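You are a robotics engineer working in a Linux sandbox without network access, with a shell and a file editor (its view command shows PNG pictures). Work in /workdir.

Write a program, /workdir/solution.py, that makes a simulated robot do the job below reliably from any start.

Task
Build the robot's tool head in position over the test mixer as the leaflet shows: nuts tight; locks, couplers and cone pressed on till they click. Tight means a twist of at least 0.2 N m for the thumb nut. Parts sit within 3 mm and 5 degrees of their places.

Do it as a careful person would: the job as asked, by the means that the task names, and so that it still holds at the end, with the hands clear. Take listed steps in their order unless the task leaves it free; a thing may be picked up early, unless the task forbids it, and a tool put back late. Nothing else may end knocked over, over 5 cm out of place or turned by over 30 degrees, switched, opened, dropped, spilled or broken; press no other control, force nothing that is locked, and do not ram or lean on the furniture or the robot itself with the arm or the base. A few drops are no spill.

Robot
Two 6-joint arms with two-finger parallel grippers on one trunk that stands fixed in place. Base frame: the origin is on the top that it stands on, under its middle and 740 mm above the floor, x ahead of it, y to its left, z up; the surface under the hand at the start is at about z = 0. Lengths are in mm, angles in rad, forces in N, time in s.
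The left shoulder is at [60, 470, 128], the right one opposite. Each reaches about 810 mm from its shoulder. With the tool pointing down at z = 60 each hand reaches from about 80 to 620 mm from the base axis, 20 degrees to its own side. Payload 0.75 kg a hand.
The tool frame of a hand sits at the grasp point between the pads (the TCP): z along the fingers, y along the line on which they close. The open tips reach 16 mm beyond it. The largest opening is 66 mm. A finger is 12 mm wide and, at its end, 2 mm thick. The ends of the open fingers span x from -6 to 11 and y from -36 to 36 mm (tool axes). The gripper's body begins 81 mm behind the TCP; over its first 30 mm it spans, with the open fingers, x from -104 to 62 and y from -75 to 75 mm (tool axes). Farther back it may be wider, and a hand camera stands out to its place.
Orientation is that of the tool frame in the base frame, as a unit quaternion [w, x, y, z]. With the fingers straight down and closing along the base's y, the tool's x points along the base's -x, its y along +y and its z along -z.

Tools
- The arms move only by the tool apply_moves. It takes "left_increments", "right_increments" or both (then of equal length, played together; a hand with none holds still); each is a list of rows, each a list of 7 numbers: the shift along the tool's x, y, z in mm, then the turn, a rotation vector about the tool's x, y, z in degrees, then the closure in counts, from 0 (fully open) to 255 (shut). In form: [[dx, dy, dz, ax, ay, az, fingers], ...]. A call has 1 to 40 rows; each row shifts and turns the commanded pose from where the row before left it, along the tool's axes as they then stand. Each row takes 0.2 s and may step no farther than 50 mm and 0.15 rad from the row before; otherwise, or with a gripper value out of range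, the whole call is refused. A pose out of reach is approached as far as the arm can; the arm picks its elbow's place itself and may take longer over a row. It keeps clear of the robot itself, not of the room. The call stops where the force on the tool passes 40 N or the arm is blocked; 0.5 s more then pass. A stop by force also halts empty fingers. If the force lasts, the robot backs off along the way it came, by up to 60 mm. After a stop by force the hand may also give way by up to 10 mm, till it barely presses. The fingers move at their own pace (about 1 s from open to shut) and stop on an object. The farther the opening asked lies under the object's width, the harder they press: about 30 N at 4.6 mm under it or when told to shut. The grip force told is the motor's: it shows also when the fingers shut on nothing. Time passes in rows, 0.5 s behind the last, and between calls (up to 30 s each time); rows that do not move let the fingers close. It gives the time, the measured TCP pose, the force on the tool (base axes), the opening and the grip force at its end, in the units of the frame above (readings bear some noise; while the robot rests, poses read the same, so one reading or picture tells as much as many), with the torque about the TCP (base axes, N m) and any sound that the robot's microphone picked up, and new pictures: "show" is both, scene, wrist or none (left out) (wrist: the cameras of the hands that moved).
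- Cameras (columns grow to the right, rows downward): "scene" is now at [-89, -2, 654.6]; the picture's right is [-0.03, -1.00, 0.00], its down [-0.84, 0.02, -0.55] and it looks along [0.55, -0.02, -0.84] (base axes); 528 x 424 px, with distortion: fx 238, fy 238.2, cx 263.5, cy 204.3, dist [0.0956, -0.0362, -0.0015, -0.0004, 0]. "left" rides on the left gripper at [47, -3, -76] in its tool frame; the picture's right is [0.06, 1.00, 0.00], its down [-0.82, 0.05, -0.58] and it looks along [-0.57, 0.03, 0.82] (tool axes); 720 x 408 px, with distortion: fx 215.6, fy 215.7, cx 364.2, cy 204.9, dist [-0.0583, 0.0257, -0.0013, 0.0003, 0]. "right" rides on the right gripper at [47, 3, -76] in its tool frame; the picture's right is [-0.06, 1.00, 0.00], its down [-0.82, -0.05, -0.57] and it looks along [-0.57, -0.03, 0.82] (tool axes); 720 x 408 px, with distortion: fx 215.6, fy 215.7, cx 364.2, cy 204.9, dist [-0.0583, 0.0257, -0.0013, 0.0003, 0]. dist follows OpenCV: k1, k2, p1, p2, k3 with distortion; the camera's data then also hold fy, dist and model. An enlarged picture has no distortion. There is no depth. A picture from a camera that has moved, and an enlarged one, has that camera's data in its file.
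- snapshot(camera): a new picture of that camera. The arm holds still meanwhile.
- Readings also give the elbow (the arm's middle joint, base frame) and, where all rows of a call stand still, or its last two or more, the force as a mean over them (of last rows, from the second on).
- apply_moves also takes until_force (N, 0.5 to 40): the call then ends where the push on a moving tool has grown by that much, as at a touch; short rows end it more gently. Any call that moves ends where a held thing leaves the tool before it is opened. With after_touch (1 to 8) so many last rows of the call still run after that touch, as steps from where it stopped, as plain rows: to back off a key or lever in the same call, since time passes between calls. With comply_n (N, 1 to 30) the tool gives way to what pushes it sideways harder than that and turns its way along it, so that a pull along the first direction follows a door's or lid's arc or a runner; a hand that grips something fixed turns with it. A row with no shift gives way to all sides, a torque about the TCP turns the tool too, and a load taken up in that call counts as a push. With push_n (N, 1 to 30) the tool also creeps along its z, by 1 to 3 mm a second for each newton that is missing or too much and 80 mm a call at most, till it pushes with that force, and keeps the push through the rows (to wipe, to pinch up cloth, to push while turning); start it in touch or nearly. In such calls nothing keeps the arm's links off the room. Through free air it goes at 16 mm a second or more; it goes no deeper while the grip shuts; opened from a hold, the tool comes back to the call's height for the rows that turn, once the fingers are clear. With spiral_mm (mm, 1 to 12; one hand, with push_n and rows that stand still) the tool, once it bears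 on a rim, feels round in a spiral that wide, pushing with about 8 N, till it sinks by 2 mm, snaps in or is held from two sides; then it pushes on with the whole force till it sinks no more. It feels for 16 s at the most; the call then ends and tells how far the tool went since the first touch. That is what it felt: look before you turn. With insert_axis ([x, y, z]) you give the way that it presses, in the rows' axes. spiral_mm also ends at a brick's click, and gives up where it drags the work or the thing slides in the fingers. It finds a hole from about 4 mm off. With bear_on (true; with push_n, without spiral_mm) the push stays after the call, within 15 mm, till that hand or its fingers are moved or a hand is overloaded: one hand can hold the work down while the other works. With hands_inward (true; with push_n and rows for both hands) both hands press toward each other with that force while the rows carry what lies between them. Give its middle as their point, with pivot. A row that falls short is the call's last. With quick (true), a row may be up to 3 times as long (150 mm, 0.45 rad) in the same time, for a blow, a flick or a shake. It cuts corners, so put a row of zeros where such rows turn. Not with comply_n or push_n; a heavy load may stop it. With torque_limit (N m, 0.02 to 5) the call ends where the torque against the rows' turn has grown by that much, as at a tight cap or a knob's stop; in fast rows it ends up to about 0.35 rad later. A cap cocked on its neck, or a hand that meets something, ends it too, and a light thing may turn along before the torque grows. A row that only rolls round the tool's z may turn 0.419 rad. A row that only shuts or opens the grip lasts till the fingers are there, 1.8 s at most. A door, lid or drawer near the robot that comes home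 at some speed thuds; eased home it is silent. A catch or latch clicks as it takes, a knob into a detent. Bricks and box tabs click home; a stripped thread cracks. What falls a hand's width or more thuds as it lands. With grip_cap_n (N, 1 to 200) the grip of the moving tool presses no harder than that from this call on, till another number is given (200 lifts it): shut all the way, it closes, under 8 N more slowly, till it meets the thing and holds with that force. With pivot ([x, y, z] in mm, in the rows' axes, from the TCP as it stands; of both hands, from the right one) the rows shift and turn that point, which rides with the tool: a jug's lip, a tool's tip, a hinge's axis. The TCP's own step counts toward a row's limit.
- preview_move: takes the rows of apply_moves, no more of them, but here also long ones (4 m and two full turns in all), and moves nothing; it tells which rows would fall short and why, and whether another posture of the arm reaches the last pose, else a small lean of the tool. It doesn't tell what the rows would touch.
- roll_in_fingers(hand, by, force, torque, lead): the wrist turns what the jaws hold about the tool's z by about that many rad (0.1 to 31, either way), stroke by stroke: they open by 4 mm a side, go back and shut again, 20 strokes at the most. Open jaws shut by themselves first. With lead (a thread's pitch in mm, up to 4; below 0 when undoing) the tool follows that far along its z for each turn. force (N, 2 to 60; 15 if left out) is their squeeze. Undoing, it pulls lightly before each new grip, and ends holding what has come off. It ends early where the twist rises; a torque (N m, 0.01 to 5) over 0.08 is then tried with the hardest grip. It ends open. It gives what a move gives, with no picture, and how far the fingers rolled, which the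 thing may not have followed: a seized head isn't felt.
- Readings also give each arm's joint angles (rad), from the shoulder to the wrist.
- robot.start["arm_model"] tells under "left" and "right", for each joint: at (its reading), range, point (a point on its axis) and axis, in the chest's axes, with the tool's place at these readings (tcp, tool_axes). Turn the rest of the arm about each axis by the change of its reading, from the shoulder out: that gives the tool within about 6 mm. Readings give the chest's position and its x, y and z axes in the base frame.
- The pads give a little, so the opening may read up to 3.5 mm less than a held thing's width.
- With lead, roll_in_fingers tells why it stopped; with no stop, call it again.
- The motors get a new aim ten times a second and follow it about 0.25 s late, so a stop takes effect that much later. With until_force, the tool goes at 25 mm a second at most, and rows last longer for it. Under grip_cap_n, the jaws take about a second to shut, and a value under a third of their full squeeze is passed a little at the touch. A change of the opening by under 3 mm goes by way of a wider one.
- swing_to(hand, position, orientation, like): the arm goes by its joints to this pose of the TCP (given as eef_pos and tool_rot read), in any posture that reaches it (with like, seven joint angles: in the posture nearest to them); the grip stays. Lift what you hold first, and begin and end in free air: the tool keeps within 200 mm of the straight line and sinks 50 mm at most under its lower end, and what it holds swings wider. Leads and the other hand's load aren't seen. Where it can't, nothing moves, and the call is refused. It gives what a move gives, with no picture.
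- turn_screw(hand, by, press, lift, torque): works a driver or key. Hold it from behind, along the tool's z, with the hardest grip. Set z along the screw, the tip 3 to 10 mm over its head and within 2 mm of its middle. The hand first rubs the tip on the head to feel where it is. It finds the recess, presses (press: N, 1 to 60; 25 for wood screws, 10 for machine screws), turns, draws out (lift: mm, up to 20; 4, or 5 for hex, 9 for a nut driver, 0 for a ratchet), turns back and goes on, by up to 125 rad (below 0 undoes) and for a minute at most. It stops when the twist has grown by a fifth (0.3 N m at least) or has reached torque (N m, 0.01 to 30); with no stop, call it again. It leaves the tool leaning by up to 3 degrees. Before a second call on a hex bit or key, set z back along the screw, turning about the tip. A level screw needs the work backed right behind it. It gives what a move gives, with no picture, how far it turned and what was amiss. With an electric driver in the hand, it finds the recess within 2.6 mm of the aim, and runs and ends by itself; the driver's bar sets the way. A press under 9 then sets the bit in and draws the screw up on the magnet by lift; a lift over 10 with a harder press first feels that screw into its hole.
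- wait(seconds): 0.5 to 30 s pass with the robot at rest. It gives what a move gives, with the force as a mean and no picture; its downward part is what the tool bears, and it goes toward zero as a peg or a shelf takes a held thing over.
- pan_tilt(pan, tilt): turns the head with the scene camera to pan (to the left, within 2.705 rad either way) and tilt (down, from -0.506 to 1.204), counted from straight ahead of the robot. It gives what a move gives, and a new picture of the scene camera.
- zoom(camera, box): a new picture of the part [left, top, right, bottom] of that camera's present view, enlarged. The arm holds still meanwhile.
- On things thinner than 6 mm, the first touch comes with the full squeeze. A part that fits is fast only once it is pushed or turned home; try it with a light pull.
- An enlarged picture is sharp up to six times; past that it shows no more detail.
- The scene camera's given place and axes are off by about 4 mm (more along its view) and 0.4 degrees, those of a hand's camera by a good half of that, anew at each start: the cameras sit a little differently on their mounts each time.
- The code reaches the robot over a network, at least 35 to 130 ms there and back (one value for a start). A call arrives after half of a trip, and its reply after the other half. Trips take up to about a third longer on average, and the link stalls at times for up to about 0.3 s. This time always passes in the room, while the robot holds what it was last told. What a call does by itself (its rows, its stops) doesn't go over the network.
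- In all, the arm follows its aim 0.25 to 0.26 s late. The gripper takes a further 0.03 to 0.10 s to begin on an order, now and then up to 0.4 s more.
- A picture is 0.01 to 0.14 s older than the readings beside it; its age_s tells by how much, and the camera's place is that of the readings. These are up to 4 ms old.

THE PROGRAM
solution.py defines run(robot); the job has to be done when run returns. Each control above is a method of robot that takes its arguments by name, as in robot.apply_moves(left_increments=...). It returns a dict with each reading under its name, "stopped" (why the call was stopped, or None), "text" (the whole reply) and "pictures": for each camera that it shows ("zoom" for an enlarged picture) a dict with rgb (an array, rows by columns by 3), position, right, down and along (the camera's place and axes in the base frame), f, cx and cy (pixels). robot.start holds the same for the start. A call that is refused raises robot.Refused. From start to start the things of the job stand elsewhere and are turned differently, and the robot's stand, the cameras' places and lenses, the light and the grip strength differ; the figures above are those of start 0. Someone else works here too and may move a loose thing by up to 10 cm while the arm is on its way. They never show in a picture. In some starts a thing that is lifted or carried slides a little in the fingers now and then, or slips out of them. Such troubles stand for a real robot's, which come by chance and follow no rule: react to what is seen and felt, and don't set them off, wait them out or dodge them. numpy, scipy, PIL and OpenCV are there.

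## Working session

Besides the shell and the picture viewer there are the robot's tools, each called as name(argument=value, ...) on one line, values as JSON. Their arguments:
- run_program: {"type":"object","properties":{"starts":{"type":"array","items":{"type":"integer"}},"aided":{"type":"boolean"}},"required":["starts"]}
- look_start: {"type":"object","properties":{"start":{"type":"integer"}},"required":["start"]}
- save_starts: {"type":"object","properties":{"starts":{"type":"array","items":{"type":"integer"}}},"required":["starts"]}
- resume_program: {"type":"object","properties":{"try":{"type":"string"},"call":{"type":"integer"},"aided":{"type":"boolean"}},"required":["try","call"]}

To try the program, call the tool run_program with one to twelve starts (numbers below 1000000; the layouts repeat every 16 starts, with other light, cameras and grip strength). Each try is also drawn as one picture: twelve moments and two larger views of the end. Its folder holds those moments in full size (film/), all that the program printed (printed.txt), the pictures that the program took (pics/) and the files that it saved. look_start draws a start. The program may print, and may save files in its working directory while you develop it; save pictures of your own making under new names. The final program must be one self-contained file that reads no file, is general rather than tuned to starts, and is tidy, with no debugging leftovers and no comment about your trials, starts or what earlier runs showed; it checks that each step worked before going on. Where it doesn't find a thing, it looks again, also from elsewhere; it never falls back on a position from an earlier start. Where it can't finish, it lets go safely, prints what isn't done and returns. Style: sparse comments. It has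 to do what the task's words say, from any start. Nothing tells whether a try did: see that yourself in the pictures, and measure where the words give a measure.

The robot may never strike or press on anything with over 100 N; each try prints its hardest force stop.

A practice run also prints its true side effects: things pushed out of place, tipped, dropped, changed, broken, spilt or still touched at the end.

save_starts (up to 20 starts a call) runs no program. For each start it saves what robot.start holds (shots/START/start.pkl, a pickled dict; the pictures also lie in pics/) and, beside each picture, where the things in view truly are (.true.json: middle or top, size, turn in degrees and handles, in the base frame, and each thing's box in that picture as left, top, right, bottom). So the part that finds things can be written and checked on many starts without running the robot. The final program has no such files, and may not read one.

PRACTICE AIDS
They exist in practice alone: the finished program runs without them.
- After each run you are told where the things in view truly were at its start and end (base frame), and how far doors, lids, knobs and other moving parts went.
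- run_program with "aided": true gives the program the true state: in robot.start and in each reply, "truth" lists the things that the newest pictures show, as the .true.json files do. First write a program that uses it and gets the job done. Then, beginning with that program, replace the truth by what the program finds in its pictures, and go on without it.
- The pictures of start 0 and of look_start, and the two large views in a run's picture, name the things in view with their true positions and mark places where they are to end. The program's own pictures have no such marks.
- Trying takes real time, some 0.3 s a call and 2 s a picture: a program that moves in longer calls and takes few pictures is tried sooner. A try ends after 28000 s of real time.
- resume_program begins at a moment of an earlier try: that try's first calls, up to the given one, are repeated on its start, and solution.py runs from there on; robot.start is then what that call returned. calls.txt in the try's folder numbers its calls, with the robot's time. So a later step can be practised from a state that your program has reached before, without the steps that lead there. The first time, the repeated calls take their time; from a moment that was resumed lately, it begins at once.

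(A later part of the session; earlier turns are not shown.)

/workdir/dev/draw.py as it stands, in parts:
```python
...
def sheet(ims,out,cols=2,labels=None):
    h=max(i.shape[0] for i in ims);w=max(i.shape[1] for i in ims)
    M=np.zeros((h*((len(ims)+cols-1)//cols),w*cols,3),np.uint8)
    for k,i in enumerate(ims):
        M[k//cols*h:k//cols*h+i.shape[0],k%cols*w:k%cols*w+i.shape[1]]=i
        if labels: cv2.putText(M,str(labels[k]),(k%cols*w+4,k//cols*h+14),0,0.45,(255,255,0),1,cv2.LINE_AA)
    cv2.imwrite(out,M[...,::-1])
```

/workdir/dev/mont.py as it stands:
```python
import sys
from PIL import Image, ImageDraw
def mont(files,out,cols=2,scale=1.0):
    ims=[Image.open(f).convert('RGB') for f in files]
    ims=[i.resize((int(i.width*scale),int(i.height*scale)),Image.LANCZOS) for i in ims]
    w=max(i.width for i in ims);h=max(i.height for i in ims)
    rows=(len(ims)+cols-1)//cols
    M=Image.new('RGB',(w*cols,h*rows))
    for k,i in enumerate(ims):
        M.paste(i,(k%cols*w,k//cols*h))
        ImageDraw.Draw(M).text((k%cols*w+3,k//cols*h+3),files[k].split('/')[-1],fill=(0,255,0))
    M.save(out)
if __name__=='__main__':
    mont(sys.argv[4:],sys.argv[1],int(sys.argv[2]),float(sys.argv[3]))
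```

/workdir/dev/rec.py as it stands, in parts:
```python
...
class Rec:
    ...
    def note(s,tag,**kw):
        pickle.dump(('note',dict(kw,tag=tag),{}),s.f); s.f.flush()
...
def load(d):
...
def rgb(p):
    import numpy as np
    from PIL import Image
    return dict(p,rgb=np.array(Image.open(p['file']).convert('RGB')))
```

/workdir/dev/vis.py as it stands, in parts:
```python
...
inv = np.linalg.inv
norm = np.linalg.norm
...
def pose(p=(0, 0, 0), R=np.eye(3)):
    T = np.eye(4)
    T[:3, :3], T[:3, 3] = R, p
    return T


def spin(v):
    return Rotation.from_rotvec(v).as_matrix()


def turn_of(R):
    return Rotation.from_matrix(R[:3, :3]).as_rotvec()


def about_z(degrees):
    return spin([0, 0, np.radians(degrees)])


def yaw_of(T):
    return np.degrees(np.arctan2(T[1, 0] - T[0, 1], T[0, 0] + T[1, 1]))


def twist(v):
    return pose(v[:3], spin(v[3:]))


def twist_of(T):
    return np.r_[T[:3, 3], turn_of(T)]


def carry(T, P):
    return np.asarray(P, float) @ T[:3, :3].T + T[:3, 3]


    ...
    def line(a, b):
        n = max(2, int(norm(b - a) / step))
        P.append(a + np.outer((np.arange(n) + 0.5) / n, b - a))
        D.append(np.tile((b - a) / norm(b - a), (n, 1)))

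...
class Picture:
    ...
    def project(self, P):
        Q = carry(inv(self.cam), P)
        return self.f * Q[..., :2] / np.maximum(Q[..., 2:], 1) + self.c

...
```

run_program(starts=[0,16])

```text
start 0: the program ran to its end; ended at 274 s after 270 calls; force stops 2, the hardest at 48 N; side effects: none; picture: runs/008_start0/film.png
truly, at the start (base frame, mm): setting vial middle [157.0, 101.0, 31.0], turned -98.0 degrees; carrier plate middle [370.0, 206.0, 43.0], turned -95.0 degrees; gripper finger middle [265.0, -235.0, 35.0], turned -90.0 degrees; gripper finger middle [265.0, -290.0, 35.0], turned -90.0 degrees; gripper body middle [264.0, 251.0, 17.0], turned -95.0 degrees; finger sensor middle [325.0, -235.0, 23.0], turned -90.0 degrees; spacer sleeve middle [162.0, 383.0, 10.0], turned -127.0 degrees; finger sensor middle [325.0, -290.0, 23.0], turned -90.0 degrees; spacer sleeve middle [387.0, 334.0, 10.0], turned -66.0 degrees; flange bar middle [459.0, 194.0, 10.0], turned -88.0 degrees; air coupler middle [265.0, -355.0, 26.0], turned -90.0 degrees; thumb nut middle [231.0, -458.0, 7.0], turned -99.0 degrees; dock lock middle [417.0, -146.0, 9.0], turned -73.0 degrees; air coupler middle [325.0, -355.0, 26.0], turned -90.0 degrees; thumb nut middle [323.0, -507.0, 7.0], turned -100.0 degrees; dock lock middle [415.0, -317.0, 9.0], turned -114.0 degrees
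truly, at the end (base frame, mm): setting vial middle [157.0, 101.0, 31.0], turned -98.0 degrees; carrier plate middle [370.0, 206.0, 43.0], turned -95.0 degrees; gripper finger middle [265.0, -235.0, 35.0], turned -90.0 degrees; gripper finger middle [265.0, -290.0, 35.0], turned -90.0 degrees; gripper body middle [264.0, 251.0, 17.0], turned -95.0 degrees; finger sensor middle [325.0, -235.0, 23.0], turned -90.0 degrees; spacer sleeve middle [162.0, 383.0, 10.0], turned -127.0 degrees; finger sensor middle [325.0, -290.0, 23.0], turned -90.0 degrees; spacer sleeve middle [387.0, 334.0, 10.0], turned -66.0 degrees; flange bar middle [459.0, 194.0, 10.0], turned -88.0 degrees; air coupler middle [265.0, -355.0, 26.0], turned -90.0 degrees; dock lock middle [417.0, -146.0, 9.0], turned -73.0 degrees; dock lock middle [415.0, -317.0, 9.0], turned -114.0 degrees
time 328.156996011734

start 16: the program ran to its end; ended at 270 s after 270 calls; force stops 3, the hardest at 48 N; side effects: none; picture: runs/008_start16/film.png
truly, at the start (base frame, mm): setting vial middle [157.0, 101.0, 31.0], turned -98.0 degrees; carrier plate middle [370.0, 206.0, 43.0], turned -95.0 degrees; gripper finger middle [265.0, -235.0, 35.0], turned -90.0 degrees; gripper finger middle [265.0, -290.0, 35.0], turned -90.0 degrees; gripper body middle [264.0, 251.0, 17.0], turned -95.0 degrees; finger sensor middle [325.0, -235.0, 23.0], turned -90.0 degrees; spacer sleeve middle [162.0, 383.0, 10.0], turned -127.0 degrees; finger sensor middle [325.0, -290.0, 23.0], turned -90.0 degrees; spacer sleeve middle [387.0, 334.0, 10.0], turned -66.0 degrees; flange bar middle [459.0, 194.0, 10.0], turned -88.0 degrees; air coupler middle [265.0, -355.0, 26.0], turned -90.0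 degrees; thumb nut middle [231.0, -458.0, 7.0], turned -99.0 degrees; dock lock middle [417.0, -146.0, 9.0], turned -73.0 degrees; air coupler middle [325.0, -355.0, 26.0], turned -90.0 degrees; thumb nut middle [323.0, -507.0, 7.0], turned -100.0 degrees; dock lock middle [415.0, -317.0, 9.0], turned -114.0 degrees
truly, at the end (base frame, mm): setting vial middle [157.0, 101.0, 31.0], turned -98.0 degrees; carrier plate middle [370.0, 206.0, 43.0], turned -95.0 degrees; gripper finger middle [265.0, -235.0, 35.0], turned -90.0 degrees; gripper finger middle [265.0, -290.0, 35.0], turned -90.0 degrees; gripper body middle [264.0, 251.0, 17.0], turned -95.0 degrees; finger sensor middle [325.0, -235.0, 23.0], turned -90.0 degrees; spacer sleeve middle [162.0, 383.0, 10.0], turned -127.0 degrees; finger sensor middle [325.0, -290.0, 23.0], turned -90.0 degrees; spacer sleeve middle [387.0, 334.0, 10.0], turned -66.0 degrees; flange bar middle [459.0, 194.0, 10.0], turned -88.0 degrees; air coupler middle [265.0, -355.0, 26.0], turned -90.0 degrees; thumb nut middle [231.0, -458.0, 7.0], turned -99.0 degrees; dock lock middle [417.0, -146.0, 9.0], turned -73.0 degrees; parts bin middle [660.0, 310.0, 63.0], turned 0.0 degrees; oil can middle [670.0, 530.0, 93.0], turned -70.0 degrees
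time 324.7941906452179
```

```bash
cd /workdir; python3 - <<'EOF'
import sys; sys.path.insert(0,'dev')
import rec, numpy as np
from vis import *
for d in ('runs/008_start0','runs/008_start16'):
    L=rec.load(d); last=None
    for name,kw,r in L:
        if name=='note' and kw['tag']=='cmd': c=kw
        if name=='apply_moves':
            h=c['hand']
            if r['stopped']: print(d,r['clock'],h,np.round(c['T'][:3,3]),round(yaw_of(c['T']@np.diag([-1,1,-1,1.]))),len(kw[h+'_increments']),'from',last[h+'_eef_pos'],'at',r[h+'_eef_pos'],r[h+'_wrist_force'],r['stopped']); 
            if r['stopped'] and 'txt' not in dir(): txt=r['text']
            last=r
print(txt)
EOF
```

```text
runs/008_start0 142.3 left [ 312. -108.  193.] -4 33 from [250.2, 500.2, 277.6] at [310.0, 129.1, 223.7] [8.5, -10.8, 6.4] stopped in row 22 (left hand): the force on the tool passed its limit at 48 N (the readings are from after the stop) (hand on the other arm); the commanded pose is now the measured one
runs/008_start0 151.1 left [ 273. -102.  170.] -86 14 from [307.4, 134.9, 230.4] at [284.7, 130.9, 197.2] [-4.1, 8.2, -6.5] stopped in row 11 (left hand): the force on the tool passed its limit at 40 N (the readings are from after the stop) (hand on the other arm); the commanded pose is now the measured one
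runs/008_start0 193.0 left [ 269. -125.  169.] 51 3 from [298.3, 120.1, 199.7] at [303.5, 123.3, 201.2] [3.2, -3.3, 2.1] stopped in row 3 (left hand): the arm was blocked (hand on the other arm); the commanded pose is now the measured one
runs/008_start16 147.2 left [ 312. -108.  193.] -4 33 from [249.9, 500.4, 277.5] at [309.2, 128.1, 224.0] [9.8, -8.3, 8.3] stopped in row 22 (left hand): the force on the tool passed its limit at 48 N (the readings are from after the stop) (hand on the other arm); the commanded pose is now the measured one
runs/008_start16 156.5 left [ 273. -102.  170.] -86 14 from [307.5, 133.8, 230.0] at [286.8, 131.4, 202.3] [-8.0, 9.4, -11.3] stopped in row 11 (left hand): the force on the tool passed its limit at 40 N (the readings are from after the stop) (hand on the other arm); the commanded pose is now the measured one
runs/008_start16 233.1 left [299. -88. 178.] 87 28 from [237.4, 207.0, 230.5] at [255.0, 194.5, 229.8] [-0.2, 0.8, -0.1] stopped in row 12 (right hand): the force on the tool passed its limit at 40 N (the readings are from after the stop) (hand on the other arm); the commanded pose is now the measured one
clock: 142.3
left_eef_pos: [310.0, 129.1, 223.7]
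left_tool_rot: [-0.022, 0.004, 1.0, 0.007]
left_wrist_force: [8.5, -10.8, 6.4]
left_wrist_torque: [0.33, 0.16, -0.05]
left_gripper_width: 65.5
left_finger_force: 0.1
left_joint angles: [0.925, 0.246, 0.0, 1.262, 0.028, 1.672, 0.918]
left_elbow: [136.8, 365.4, 402.3]
right_eef_pos: [261.3, 54.2, 238.5]
right_tool_rot: [-0.07, 0.992, 0.068, 0.083]
right_wrist_force: [-2.1, -8.9, -1.9]
right_wrist_torque: [0.25, -0.16, -0.06]
right_gripper_width: 65.6
right_finger_force: 0.1
right_joint angles: [1.239, 0.815, 0.0, 0.26, -0.105, 1.871, -2.08]
right_elbow: [145.7, -225.4, 294.0]
left joints allow a turn about the tool's z of: [3.84, -2.094]
chest position: [-0.1, 0.0, 127.9]
chest axes: [[1.0, -0.0001, 0.0], [0.0001, 1.0, 0.0], [0.0, 0.0, 1.0]]
head pan, tilt: [-0.028, 0.99]
stops so far: 1, the hardest at 48 N
stopped in row 22 (left hand): the force on the tool passed its limit at 48 N (the readings are from after the stop) (hand on the other arm); the commanded pose is now the measured one
```

View /workdir/runs/008_start0/film.png

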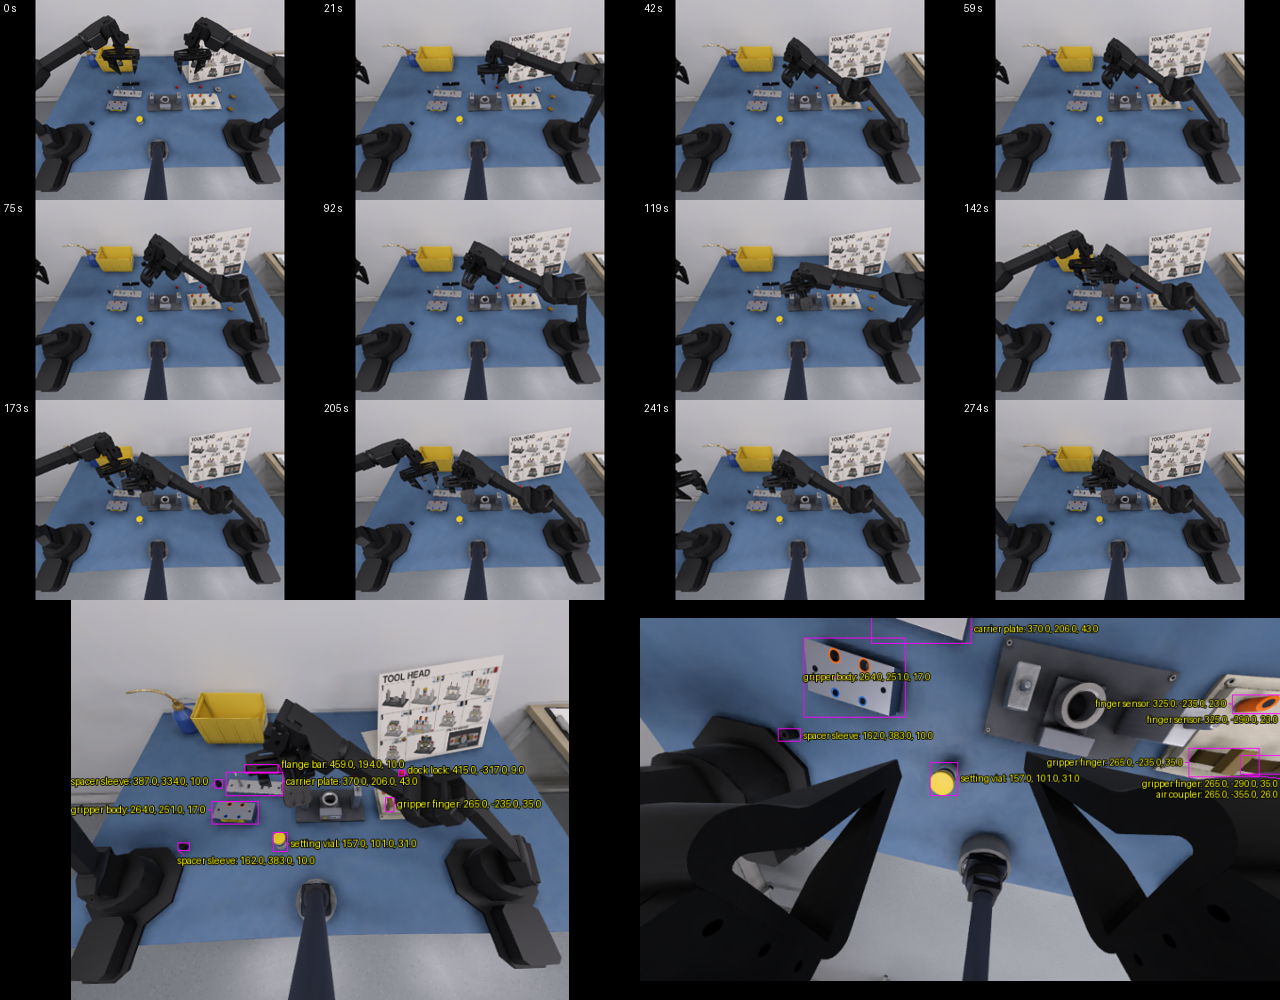

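```bash
cd /workdir; python3 - <<'EOF'
import sys; sys.path.insert(0,'dev')
import rec, numpy as np
from vis import *
L=rec.load('runs/008_start0')
for name,kw,r in L:
    if name=='note' and kw['tag']=='cmd': c=kw
    if name=='apply_moves':
        h=c['hand']
        if len(kw[h+'_increments'])>4 and r['clock']<150:
            T=c['T']; w=T[:3,3]-200*T[:3,2]-[60,470 if h=='left' else -470,128]
            print(r['clock'],h,np.round(T[:3,3]),round(yaw_of(T@np.diag([-1,1,-1,1.]))),'wrist',round(norm(w)),'at',r[h+'_eef_pos'],r[h+'_joint angles'][3],r[h+'_gripper_width'],r['text'].split('head pan')[1].split('\n')[1:])
EOF
```

```text
5.7 right [ 250. -500.  280.] 0 wrist 401 at [253.3, -500.3, 276.2] 1.892 66.1 []
7.9 right [ 250. -500.  280.] 0 wrist 401 at [253.1, -500.5, 276.2] 1.894 40.3 []
10.0 right [ 250. -500.  280.] 0 wrist 401 at [252.7, -500.8, 276.1] 1.894 19.1 []
12.2 right [ 250. -500.  280.] 0 wrist 401 at [252.7, -500.7, 276.1] 1.894 0.1 []
15.3 right [ 250. -500.  280.] 0 wrist 401 at [252.6, -500.7, 275.9] 1.895 65.6 []
20.8 right [317. -80. 193.] 1 wrist 538 at [316.7, -82.1, 186.5] 1.171 65.6 []
30.7 right [298.   6. 204.] 91 wrist 584 at [298.2, 5.3, 196.5] 0.757 65.6 []
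41.8 right [300.  17. 219.] -89 wrist 613 at [298.9, 12.8, 209.8] 0.253 65.6 []
48.3 right [275.  -8. 210.] -2 wrist 567 at [300.1, 14.9, 187.0] 0.335 65.6 []
55.4 right [ 292. -106.  228.] 44 wrist 521 at [294.1, 15.6, 202.7] 0.365 65.6 []
61.9 right [320. -88. 220.] -48 wrist 542 at [288.5, 9.5, 223.5] 0.34 65.6 []
68.4 right [269. -48. 174.] -1 wrist 539 at [289.5, 15.6, 230.6] 0.374 65.6 []
82.0 right [317. -74. 214.] 89 wrist 538 at [271.5, 9.9, 231.7] 0.77 65.6 []
88.6 right [308. -87. 183.] -93 wrist 526 at [267.8, 12.0, 246.4] 0.73 65.6 []
95.2 right [ 328. -310.  176.] 3 wrist 405 at [269.2, 13.4, 243.1] 0.607 65.6 []
101.8 right [ 295. -310.  199.] 47 wrist 387 at [268.6, 17.1, 237.3] 0.613 65.6 []
111.1 right [ 352. -310.  196.] -45 wrist 434 at [213.1, 8.1, 206.6] 1.1 65.6 []
119.3 right [ 338. -310.  171.] 2 wrist 410 at [227.8, 8.6, 200.8] 1.194 65.6 []
126.5 right [ 250. -500.  280.] 0 wrist 401 at [241.6, 66.8, 234.8] 0.291 65.6 []
128.2 left [250. 500. 280.] 0 wrist 401 at [250.3, 500.1, 277.7] 1.895 66.0 []
130.5 left [250. 500. 280.] 0 wrist 401 at [250.3, 500.1, 277.6] 1.897 40.1 []
132.6 left [250. 500. 280.] 0 wrist 401 at [250.2, 500.1, 277.5] 1.897 19.0 []
134.7 left [250. 500. 280.] 0 wrist 401 at [250.2, 500.2, 277.5] 1.897 0.0 []
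137.3 left [250. 500. 280.] 0 wrist 401 at [250.2, 500.2, 277.6] 1.895 65.5 []
142.3 left [ 312. -108.  193.] -4 wrist 685 at [310.0, 129.1, 223.7] 1.262 65.5 ['stops so far: 1, the hardest at 48 N', 'stopped in row 22 (left hand): the force on the tool passed its limit at 48 N (the readings are from after the stop) (hand on the other arm); the commanded pose is now the measured one']
```

```bash
cd /workdir; cat > solution.py <<'EOF'
import numpy as np, os, sys, time
sys.path.insert(0,'/workdir/dev')
from rec import Rec
from vis import *
def Rq(R):
    q=Rotation.from_matrix(R).as_quat(); return [q[3],q[0],q[1],q[2]]
DOWN=np.diag([-1.,1,-1])
def tool(yaw,lean): return about_z(yaw)@spin([0,-np.radians(lean),0])@DOWN
def run(robot):
    t0=time.time()
    first=robot.start['left_eef_pos'][0]
    robot=Rec(robot); rng=np.random.default_rng(1)
    cmd={}
    def swing(h,T):
        robot.swing_to(hand=h,position=list(T[:3,3]),orientation=Rq(T[:3,:3])); cmd[h]=T
    def go(h,T,g=0,hold=2,speed=25):
        A0=cmd[h]; dp=T[:3,3]-A0[:3,3]; dr=turn_of(inv(A0)@T); n=int(max(norm(dp)/speed,norm(dr)/0.12))+1
        rows=[];A=A0
        for k in range(1,n+1):
            B=pose(A0[:3,3]+dp*k/n,A0[:3,:3]@spin(dr*k/n)); e=twist_of(inv(A)@B); rows.append([*e[:3],*np.degrees(e[3:]),g]); A=B
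        rows+=[[0,0,0,0,0,0,g]]*hold
        robot.note('cmd',hand=h,T=T)
        r=robot.apply_moves(**{h+'_increments':rows}); cmd[h]=T
        return r
    swing('right',pose([250,-500,280],DOWN)); swing('left',pose([250,500,280],DOWN))
    for h,s in (('right',-1),('left',1)):
        sh=np.array([60,470*s,128])
        for i in range(14):
            while True:
                yaw=-s*[70,0,90,45,90,120,60][i%7]+rng.normal(0,5); lean=rng.uniform(0,35) if s>0 or i%2 else 0
                R=tool(yaw,lean)
                p=np.array([290,-50,0])+[rng.uniform(-30,30),rng.uniform(-80,80),rng.uniform(160,220)]
                if i>=10: p=np.array([rng.uniform(260,360),-310 if s<0 else 200,rng.uniform(140,180)])
                if norm(p-200*R[:,2]-sh)<580: break
            go(h,pose(p,R)); robot.note('view',hand=h); robot.zoom(camera=h,box=[180,0,540,204])
            for j in range(5):
                go(h,cmd[h]@twist(np.r_[rng.normal(0,3,3),np.radians(rng.normal(0,1,3))*(i%2)]))
                if i<3: robot.note('view',hand=h); robot.zoom(camera=h,box=[180,0,540,204])
        go(h,pose([250,500*s,280],DOWN))
    # gripper seen from the head
    c=robot.pan_tilt(pan=-0.3,tilt=0.6)['pictures']['scene']
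    for yaw,g in ((0,0),(-17,0),(73,0),(73,200),(163,0)):
        go('right',pose([280,-140,280],tool(yaw,0)@spin([0,0,0])),g,4)
        R=about_z(-17)@spin([0,np.radians(40),0])@about_z(yaw+17)@DOWN
        if yaw: go('right',pose([200,-120,300],R),g,4)
        robot.note('gripper')
        pic=Picture(robot.snapshot(camera='scene')['pictures']['scene'])
        u,v=pic.project(carry(cmd['right'],[0,0,-75]))
        robot.zoom(camera='scene',box=[int(u-85),int(v-68),int(u+85),int(v+68)])
    print('time',time.time()-t0)
EOF
```

```text
(no output)
```

run_program(starts=[0,16])

```text
start 0: the program ran to its end; ended at 287 s after 250 calls; force stops 0; side effects: none; picture: runs/009_start0/film.png
truly, at the start (base frame, mm): setting vial middle [157.0, 101.0, 31.0], turned -98.0 degrees; carrier plate middle [370.0, 206.0, 43.0], turned -95.0 degrees; gripper finger middle [265.0, -235.0, 35.0], turned -90.0 degrees; gripper finger middle [265.0, -290.0, 35.0], turned -90.0 degrees; gripper body middle [264.0, 251.0, 17.0], turned -95.0 degrees; finger sensor middle [325.0, -235.0, 23.0], turned -90.0 degrees; spacer sleeve middle [162.0, 383.0, 10.0], turned -127.0 degrees; finger sensor middle [325.0, -290.0, 23.0], turned -90.0 degrees; spacer sleeve middle [387.0, 334.0, 10.0], turned -66.0 degrees; flange bar middle [459.0, 194.0, 10.0], turned -88.0 degrees; air coupler middle [265.0, -355.0, 26.0], turned -90.0 degrees; thumb nut middle [231.0, -458.0, 7.0], turned -99.0 degrees; dock lock middle [417.0, -146.0, 9.0], turned -73.0 degrees; air coupler middle [325.0, -355.0, 26.0], turned -90.0 degrees; thumb nut middle [323.0, -507.0, 7.0], turned -100.0 degrees; dock lock middle [415.0, -317.0, 9.0], turned -114.0 degrees
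truly, at the end (base frame, mm): setting vial middle [157.0, 101.0, 31.0], turned -98.0 degrees; carrier plate middle [370.0, 206.0, 43.0], turned -95.0 degrees; gripper finger middle [265.0, -235.0, 35.0], turned -90.0 degrees; gripper finger middle [265.0, -290.0, 35.0], turned -90.0 degrees; gripper body middle [264.0, 251.0, 17.0], turned -95.0 degrees; finger sensor middle [325.0, -235.0, 23.0], turned -90.0 degrees; spacer sleeve middle [162.0, 383.0, 10.0], turned -127.0 degrees; finger sensor middle [325.0, -290.0, 23.0], turned -90.0 degrees; spacer sleeve middle [387.0, 334.0, 10.0], turned -66.0 degrees; flange bar middle [459.0, 194.0, 10.0], turned -88.0 degrees; air coupler middle [265.0, -355.0, 26.0], turned -90.0 degrees; thumb nut middle [231.0, -458.0, 7.0], turned -99.0 degrees; dock lock middle [417.0, -146.0, 9.0], turned -73.0 degrees; air coupler middle [325.0, -355.0, 26.0], turned -90.0 degrees; thumb nut middle [323.0, -507.0, 7.0], turned -100.0 degrees; dock lock middle [415.0, -317.0, 9.0], turned -114.0 degrees
time 332.88922691345215

start 16: the program ran to its end; ended at 295 s after 250 calls; force stops 0; side effects: none; picture: runs/009_start16/film.png
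truly, at the start (base frame, mm): setting vial middle [157.0, 101.0, 31.0], turned -98.0 degrees; carrier plate middle [370.0, 206.0, 43.0], turned -95.0 degrees; gripper finger middle [265.0, -235.0, 35.0], turned -90.0 degrees; gripper finger middle [265.0, -290.0, 35.0], turned -90.0 degrees; gripper body middle [264.0, 251.0, 17.0], turned -95.0 degrees; finger sensor middle [325.0, -235.0, 23.0], turned -90.0 degrees; spacer sleeve middle [162.0, 383.0, 10.0], turned -127.0 degrees; finger sensor middle [325.0, -290.0, 23.0], turned -90.0 degrees; spacer sleeve middle [387.0, 334.0, 10.0], turned -66.0 degrees; flange bar middle [459.0, 194.0, 10.0], turned -88.0 degrees; air coupler middle [265.0, -355.0, 26.0], turned -90.0 degrees; thumb nut middle [231.0, -458.0, 7.0], turned -99.0 degrees; dock lock middle [417.0, -146.0, 9.0], turned -73.0 degrees; air coupler middle [325.0, -355.0, 26.0], turned -90.0 degrees; thumb nut middle [323.0, -507.0, 7.0], turned -100.0 degrees; dock lock middle [415.0, -317.0, 9.0], turned -114.0 degrees
truly, at the end (base frame, mm): setting vial middle [157.0, 101.0, 31.0], turned -98.0 degrees; carrier plate middle [370.0, 206.0, 43.0], turned -95.0 degrees; gripper finger middle [265.0, -235.0, 35.0], turned -90.0 degrees; gripper finger middle [265.0, -290.0, 35.0], turned -90.0 degrees; gripper body middle [264.0, 251.0, 17.0], turned -95.0 degrees; finger sensor middle [325.0, -235.0, 23.0], turned -90.0 degrees; spacer sleeve middle [162.0, 383.0, 10.0], turned -127.0 degrees; finger sensor middle [325.0, -290.0, 23.0], turned -90.0 degrees; spacer sleeve middle [387.0, 334.0, 10.0], turned -66.0 degrees; flange bar middle [459.0, 194.0, 10.0], turned -88.0 degrees; air coupler middle [265.0, -355.0, 26.0], turned -90.0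 degrees; thumb nut middle [231.0, -458.0, 7.0], turned -99.0 degrees; dock lock middle [417.0, -146.0, 9.0], turned -73.0 degrees; air coupler middle [325.0, -355.0, 26.0], turned -90.0 degrees; thumb nut middle [323.0, -507.0, 7.0], turned -100.0 degrees; dock lock middle [415.0, -317.0, 9.0], turned -114.0 degrees
time 334.81107687950134
```

```bash
cd /workdir; cat > dev/kin.py <<'EOF'
from vis import *
def read_pose(r,h):
    w,x,y,z=r[h+'_tool_rot']
    return pose(r[h+'_eef_pos'],Rotation.from_quat([x,y,z,w]).as_matrix())
class Chain:
    def __init__(s,start,h):
        m=start['arm_model'][h]; k=[0,1,3,4,5,6]; c=np.array(start['chest position'])
        s.at=np.array(m['at'])[k]; s.range=np.array(m['range'])[k]
        s.point=np.array(m['point'])[k]+c; s.axis=np.array(m['axis'])[k]
        s.axis/=norm(s.axis,axis=1,keepdims=True)
        s.tool=pose(m['tcp']+c,Rotation.from_matrix(np.array(m['tool_axes']).T).as_matrix())
    def forward(s,q):
        T=np.eye(4);A=[];P=[]
        for R,p,a in zip(spin(s.axis*(q-s.at)[:,None]),s.point,s.axis):
            A.append(T[:3,:3]@a);P.append(carry(T,p)); T=T@pose(p-R@p,R)
        T=T@s.tool;A=np.array(A)
        return T,np.vstack([np.cross(A,T[:3,3]-P).T,A.T])
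    def inverse(s,T,q):
        for _ in range(30):
            F,J=s.forward(q); e=np.r_[T[:3,3]-F[:3,3],turn_of(T[:3,:3]@F[:3,:3].T)]
            d=np.linalg.solve(J,e); q=q+d*min(1,0.4/np.abs(d).max())
            if np.abs(d).max()<1e-6: break
        return q
def joints(r,h): return np.array(r[h+'_joint angles'])[[0,1,3,4,5,6]]
EOF
cat > dev/t2.py <<'EOF'
import sys; sys.path.insert(0,'dev')
import rec
from kin import *
np.set_printoptions(linewidth=200,suppress=True,precision=2)
import cv2
W=1800;im=np.full((1200,W,3),255,np.uint8)
for di,d in enumerate(('runs/009_start0','runs/009_start16')):
  L=rec.load(d); st=L[0][2]
  for hi,h in enumerate(('right','left')):
    ch=Chain(st,h); rows=[]; qp=None
    for name,kw,r in L:
        if name=='note' and kw['tag']=='cmd': c=kw
        if name=='pan_tilt': break
        if name=='apply_moves' and c['hand']==h:
            q=joints(r,h); T=read_pose(r,h); F,J=ch.forward(q)
            qm=ch.inverse(T,q); qc=ch.inverse(c['T'],q)
            tau=J.T@np.r_[np.array(r[h+'_wrist_force'])/1000,r[h+'_wrist_torque']]
            if qp is not None: rows.append((qc-qm,qm-qp,tau,q-qm,qm,twist_of(inv(F)@T),len(kw[h+'_increments'])))
            qp=qm
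    D,M,TAU,E,Q,FE=[np.array([x[i] for x in rows]) for i in range(6)]
    print(d,h,'fk err',np.abs(FE[:,:3]).max(0),'q-qm mrad',E.std(0)*1000)
    for j in range(6):
        up=M[:,j]>0.002;dn=M[:,j]<-0.002
        k=np.polyfit(TAU[:,j],D[:,j]*1000,1)
        print(' joint',j,'moving+ %.1f±%.1f  moving- %.1f±%.1f  mrad; fit slope %.1f off %.1f resid %.2f; tau+ %.2f tau- %.2f'%(D[up,j].mean()*1e3,D[up,j].std()*1e3,D[dn,j].mean()*1e3,D[dn,j].std()*1e3,k[0],k[1],np.std(np.polyval(k,TAU[:,j])-D[:,j]*1000),TAU[up,j].mean(),TAU[dn,j].mean()))
        x0=j*300+150;y0=(di*2+hi)*300+150
        cv2.line(im,(x0-140,y0),(x0+140,y0),(180,180,180));cv2.line(im,(x0,y0-140),(x0,y0+140),(180,180,180))
        for m,dd,row in zip(M[:,j],D[:,j],rows): cv2.circle(im,(int(x0+np.clip(m*4000,-140,140)),int(y0-np.clip(dd*4000,-145,145))),2,(0,0,200) if row[6]>3 else (200,0,0),-1)
cv2.imwrite('dev/m.png',im)
EOF
python3 dev/t2.py; python3 dev/mont.py dev/m2.png 3 1.2 $(ls runs/009_start0/pics/*zoom.png | tail -5)
```

```text
runs/009_start0 right fk err [0.77 0.89 0.84] q-qm mrad [0.81 0.9  1.08 1.09 1.45 1.02]
 joint 0 moving+ 3.1±1.6  moving- -1.8±2.0  mrad; fit slope -1.5 off 0.4 resid 2.80; tau+ -0.28 tau- -0.06
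 joint 1 moving+ -2.4±3.8  moving- -30.9±9.9  mrad; fit slope 5.7 off -19.7 resid 11.69; tau+ 1.54 tau- -0.10
 joint 2 moving+ 0.9±3.8  moving- -14.9±4.2  mrad; fit slope -2.0 off -5.8 resid 3.47; tau+ -3.20 tau- 4.50
 joint 3 moving+ 1.9±4.0  moving- -3.0±3.4  mrad; fit slope 0.1 off -0.7 resid 4.16; tau+ 0.12 tau- -0.03
 joint 4 moving+ 3.6±4.0  moving- -3.4±3.6  mrad; fit slope 1.1 off 0.6 resid 4.25; tau+ 1.78 tau- -1.67
 joint 5 moving+ 3.8±3.6  moving- -0.6±3.8  mrad; fit slope -32.3 off 1.1 resid 3.91; tau+ -0.01 tau- 0.01
runs/009_start0 left fk err [0.91 0.89 1.12] q-qm mrad [0.75 1.   1.48 1.09 1.44 1.24]
 joint 0 moving+ 2.8±1.7  moving- -2.0±1.9  mrad; fit slope -1.2 off -0.1 resid 2.69; tau+ -0.38 tau- 0.31
 joint 1 moving+ -3.0±6.5  moving- -31.4±10.7  mrad; fit slope 1.4 off -17.9 resid 14.88; tau+ 1.23 tau- -0.00
 joint 2 moving+ -4.4±6.0  moving- -20.0±4.4  mrad; fit slope -2.2 off -11.5 resid 5.01; tau+ -3.10 tau- 4.15
 joint 3 moving+ 0.9±4.0  moving- -3.4±4.0  mrad; fit slope -2.3 off -1.1 resid 3.96; tau+ -0.02 tau- 0.03
 joint 4 moving+ 6.7±3.8  moving- -0.9±4.7  mrad; fit slope 1.2 off 2.5 resid 4.88; tau+ 1.54 tau- -1.02
 joint 5 moving+ 3.6±4.0  moving- -0.9±4.0  mrad; fit slope -14.0 off 1.2 resid 4.36; tau+ -0.01 tau- 0.01
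runs/009_start16 right fk err [0.52 0.86 0.87] q-qm mrad [0.7  0.88 1.12 1.07 1.19 1.06]
 joint 0 moving+ 3.5±1.7  moving- -0.8±2.2  mrad; fit slope -2.1 off 0.8 resid 2.63; tau+ -0.25 tau- -0.01
 joint 1 moving+ -2.3±3.7  moving- -30.6±10.4  mrad; fit slope 4.9 off -19.9 resid 12.50; tau+ 1.48 tau- 0.07
 joint 2 moving+ 1.2±4.9  moving- -13.7±4.8  mrad; fit slope -1.9 off -5.1 resid 4.24; tau+ -3.43 tau- 4.44
 joint 3 moving+ 2.5±3.2  moving- -3.6±2.5  mrad; fit slope 0.0 off -0.8 resid 3.77; tau+ 0.08 tau- 0.03
 joint 4 moving+ 2.5±3.9  moving- -3.8±4.4  mrad; fit slope 1.1 off -0.4 resid 4.38; tau+ 1.77 tau- -1.86
 joint 5 moving+ 5.4±3.2  moving- 0.5±4.2  mrad; fit slope -22.4 off 2.7 resid 4.03; tau+ -0.02 tau- 0.01
runs/009_start16 left fk err [0.87 0.66 0.9 ] q-qm mrad [0.71 1.06 1.63 1.28 1.54 1.49]
 joint 0 moving+ 2.3±1.9  moving- -1.8±2.0  mrad; fit slope -0.7 off -0.0 resid 2.64; tau+ -0.46 tau- 0.29
 joint 1 moving+ -2.7±3.7  moving- -29.8±9.9  mrad; fit slope 1.9 off -17.5 resid 13.04; tau+ 1.50 tau- -0.09
 joint 2 moving+ -7.2±7.6  moving- -19.8±5.9  mrad; fit slope -1.6 off -12.5 resid 6.96; tau+ -3.34 tau- 4.25
 joint 3 moving+ 2.2±4.0  moving- -3.3±4.2  mrad; fit slope -2.1 off -0.7 resid 4.19; tau+ 0.01 tau- 0.03
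 joint 4 moving+ 6.0±4.5  moving- -1.5±4.2  mrad; fit slope 0.5 off 2.6 resid 5.52; tau+ 1.44 tau- -1.24
 joint 5 moving+ 3.5±4.2  moving- -1.0±4.3  mrad; fit slope 11.3 off 1.4 resid 4.61; tau+ -0.00 tau- 0.00
```

View /workdir/dev/m.png

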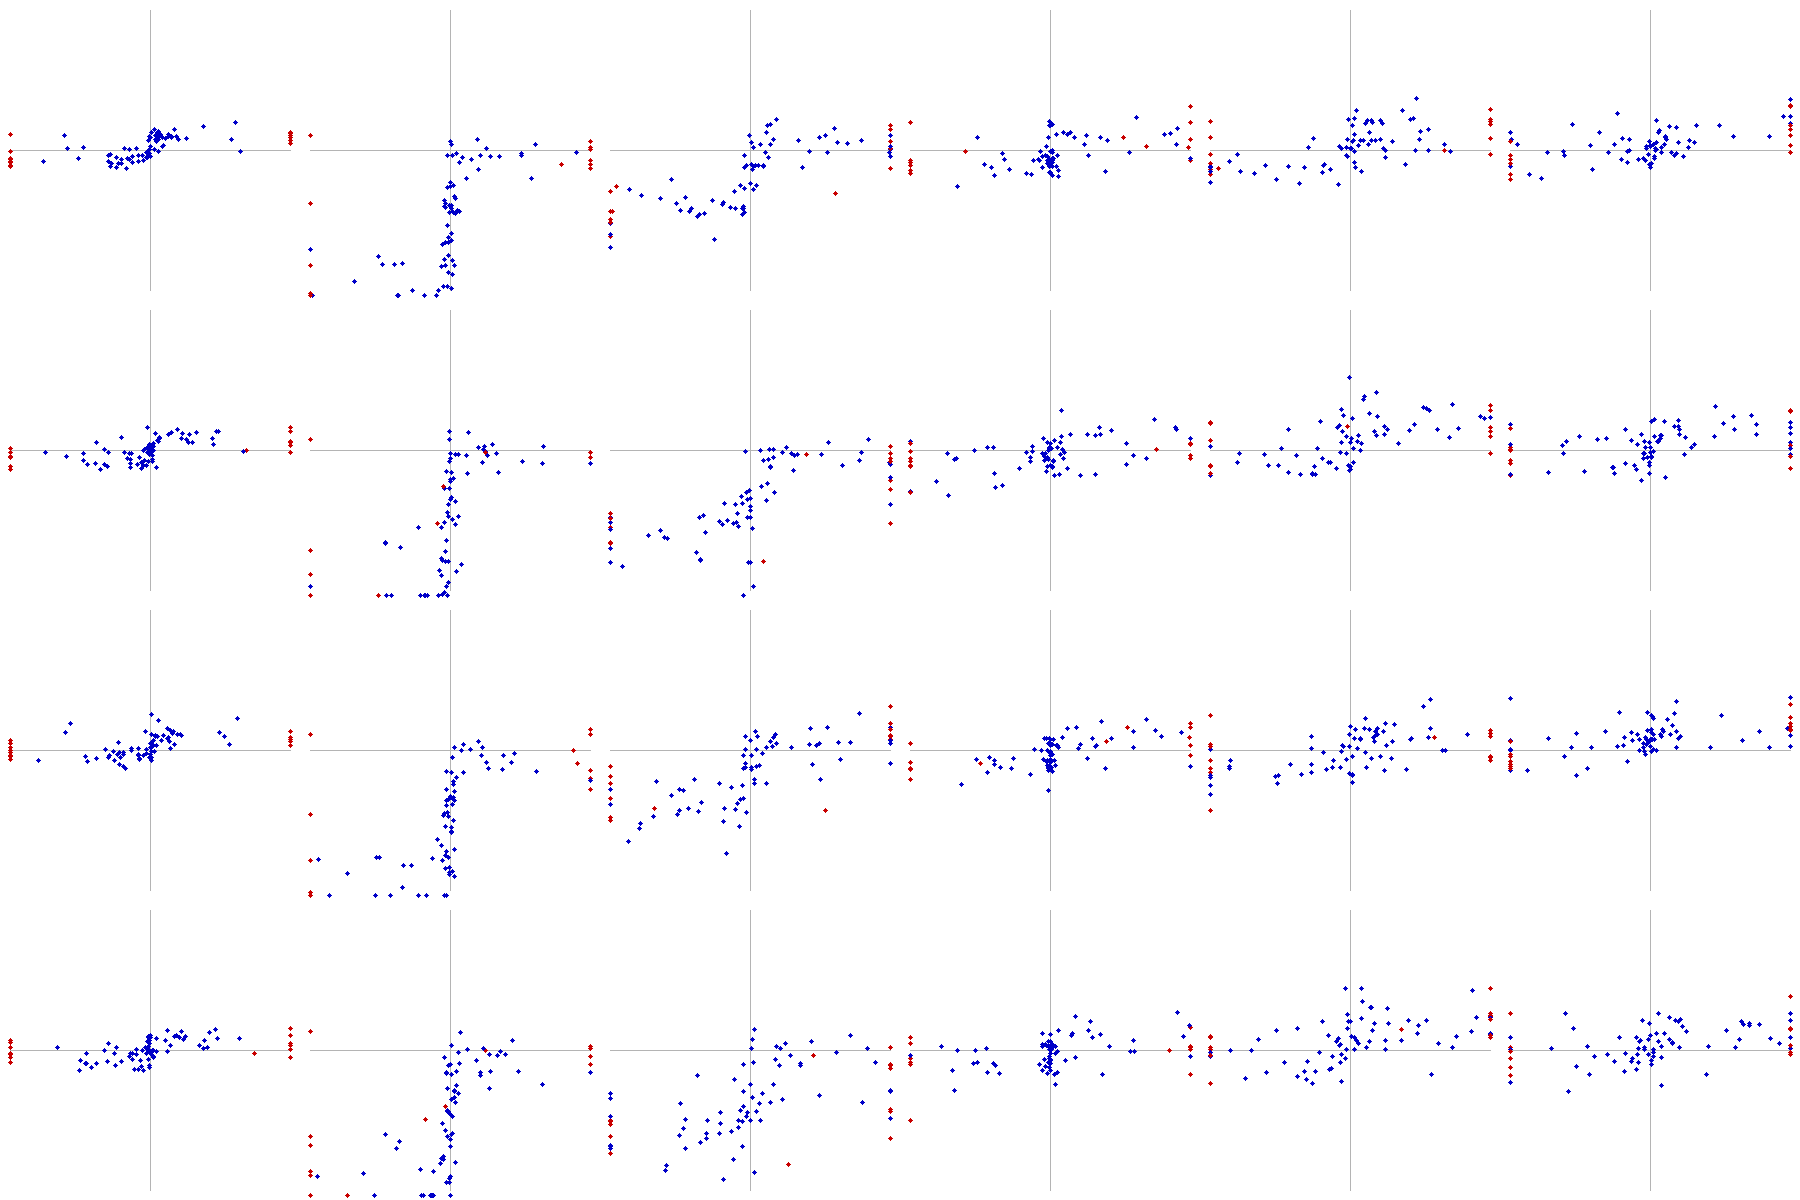

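View /workdir/dev/m2.png

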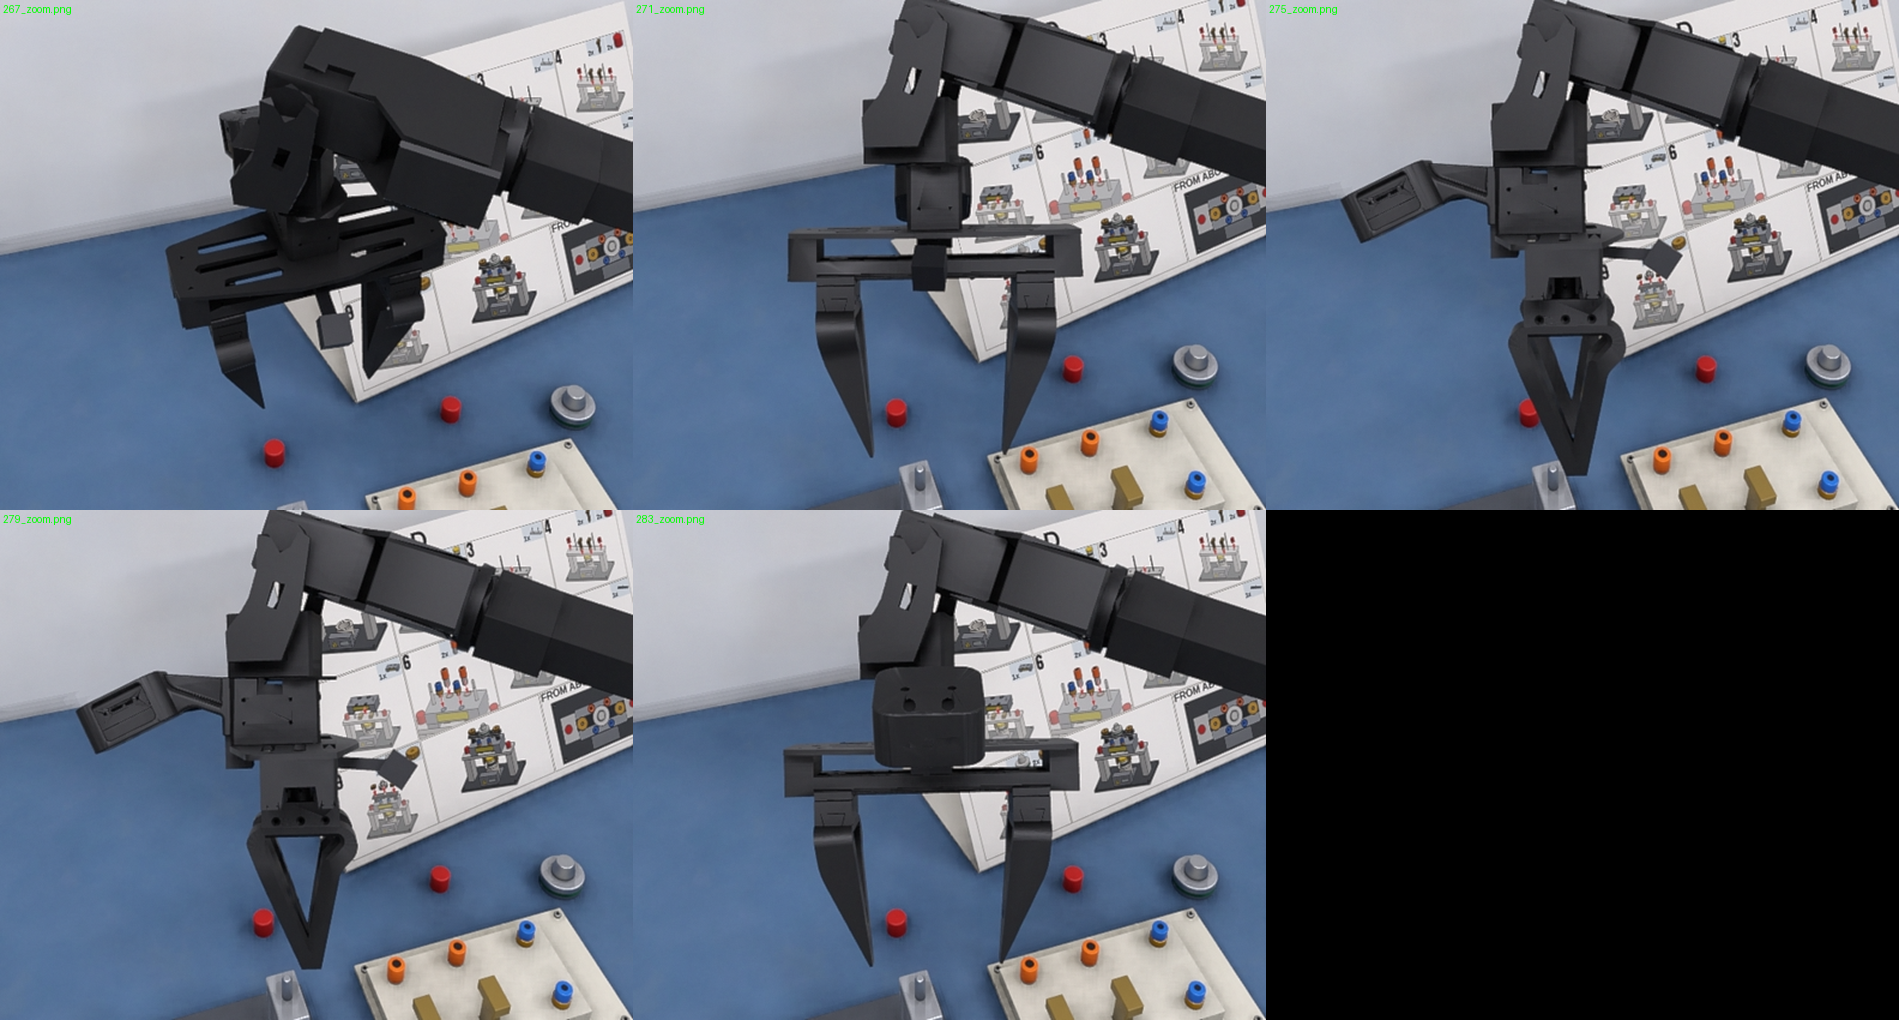

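```bash
cd /workdir; cat > dev/t3.py <<'EOF'
import sys; sys.path.insert(0,'dev')
import rec,draw
from kin import *
np.set_printoptions(linewidth=200,suppress=True,precision=2)
def finger(w,s):
    V=[(-3.5,0,16),(8.5,0,16),(-3.5,2,16),(8.5,2,16),(-31,0,-52),(28,0,-52),(-31,18,-52),(28,22,-52),(-22,0,-81),(22,0,-81),(-22,22,-81),(22,22,-81)]
    return np.array([(x,s*(w+y),z) for x,y,z in V],float)
ims=[]
for d in ('runs/008_start0','runs/008_start16'):
  L=rec.load(d);tag=None
  for name,kw,r in L:
    if name=='note': tag=kw['tag']
    if name=='apply_moves': last=r
    if name in('zoom','snapshot') and tag=='fingers':
        h=kw['camera']; p=list(r['pictures'].values())[0]; pic=Picture(rec.rgb(p)); T=read_pose(last,h); w=last[h+'_gripper_width']
        if name=='zoom' and w>65: print(h,twist_of(inv(T)@pic.read), [k for k in r if k not in('pictures',)][:5], p['position'],p['right'])
        im=(255*(pic.rgb/255.)**0.5).astype(np.uint8)
        for s in(-1,1):
            uv=pic.project(carry(T,finger(w/2,s))); cv2.polylines(im,[cv2.convexHull(uv.astype(np.int32))],True,(0,255,0))
        if d.endswith('t0') and h=='right' and len(ims)<8: ims.append(im)
draw.sheet(ims,'dev/m.png',2)
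EOF
python3 dev/t3.py
```

```text
right [ 46.77   2.95 -75.85  -0.47  -0.5    1.57] ['stopped', 'text', '2.81 times; it has an f, cx and cy of its own'] [ 207.6 -497.5  352.7] [0.06 1.   0.  ]
right [ 47.12   2.45 -76.05  -0.47  -0.5    1.57] ['stopped', 'text', '2.81 times; it has an f, cx and cy of its own'] [ 206.7 -498.4  352.7] [0.06 1.   0.  ]
left [ 47.31  -1.05 -76.03  -0.49  -0.46   1.46] ['stopped', 'text', '2.81 times; it has an f, cx and cy of its own'] [203.6 498.9 354.1] [-0.06  1.    0.  ]
left [ 47.31  -0.95 -76.13  -0.49  -0.46   1.46] ['stopped', 'text', '2.81 times; it has an f, cx and cy of its own'] [203.5 499.1 354.1] [-0.06  1.    0.  ]
right [ 46.94   2.52 -76.18  -0.47  -0.5    1.57] ['stopped', 'text', '2.81 times; it has an f, cx and cy of its own'] [ 207.  -497.3  353.7] [ 0.06  1.   -0.  ]
right [ 47.31   2.77 -76.27  -0.47  -0.5    1.57] ['stopped', 'text', '2.81 times; it has an f, cx and cy of its own'] [ 206.2 -497.2  353.4] [ 0.06  1.   -0.  ]
left [ 47.41  -0.71 -75.52  -0.49  -0.46   1.46] ['stopped', 'text', '2.81 times; it has an f, cx and cy of its own'] [203.1 499.7 353.6] [-0.06  1.   -0.  ]
left [ 47.41  -0.86 -76.13  -0.49  -0.46   1.46] ['stopped', 'text', '2.81 times; it has an f, cx and cy of its own'] [203.1 499.2 354. ] [-0.06  1.    0.  ]
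```

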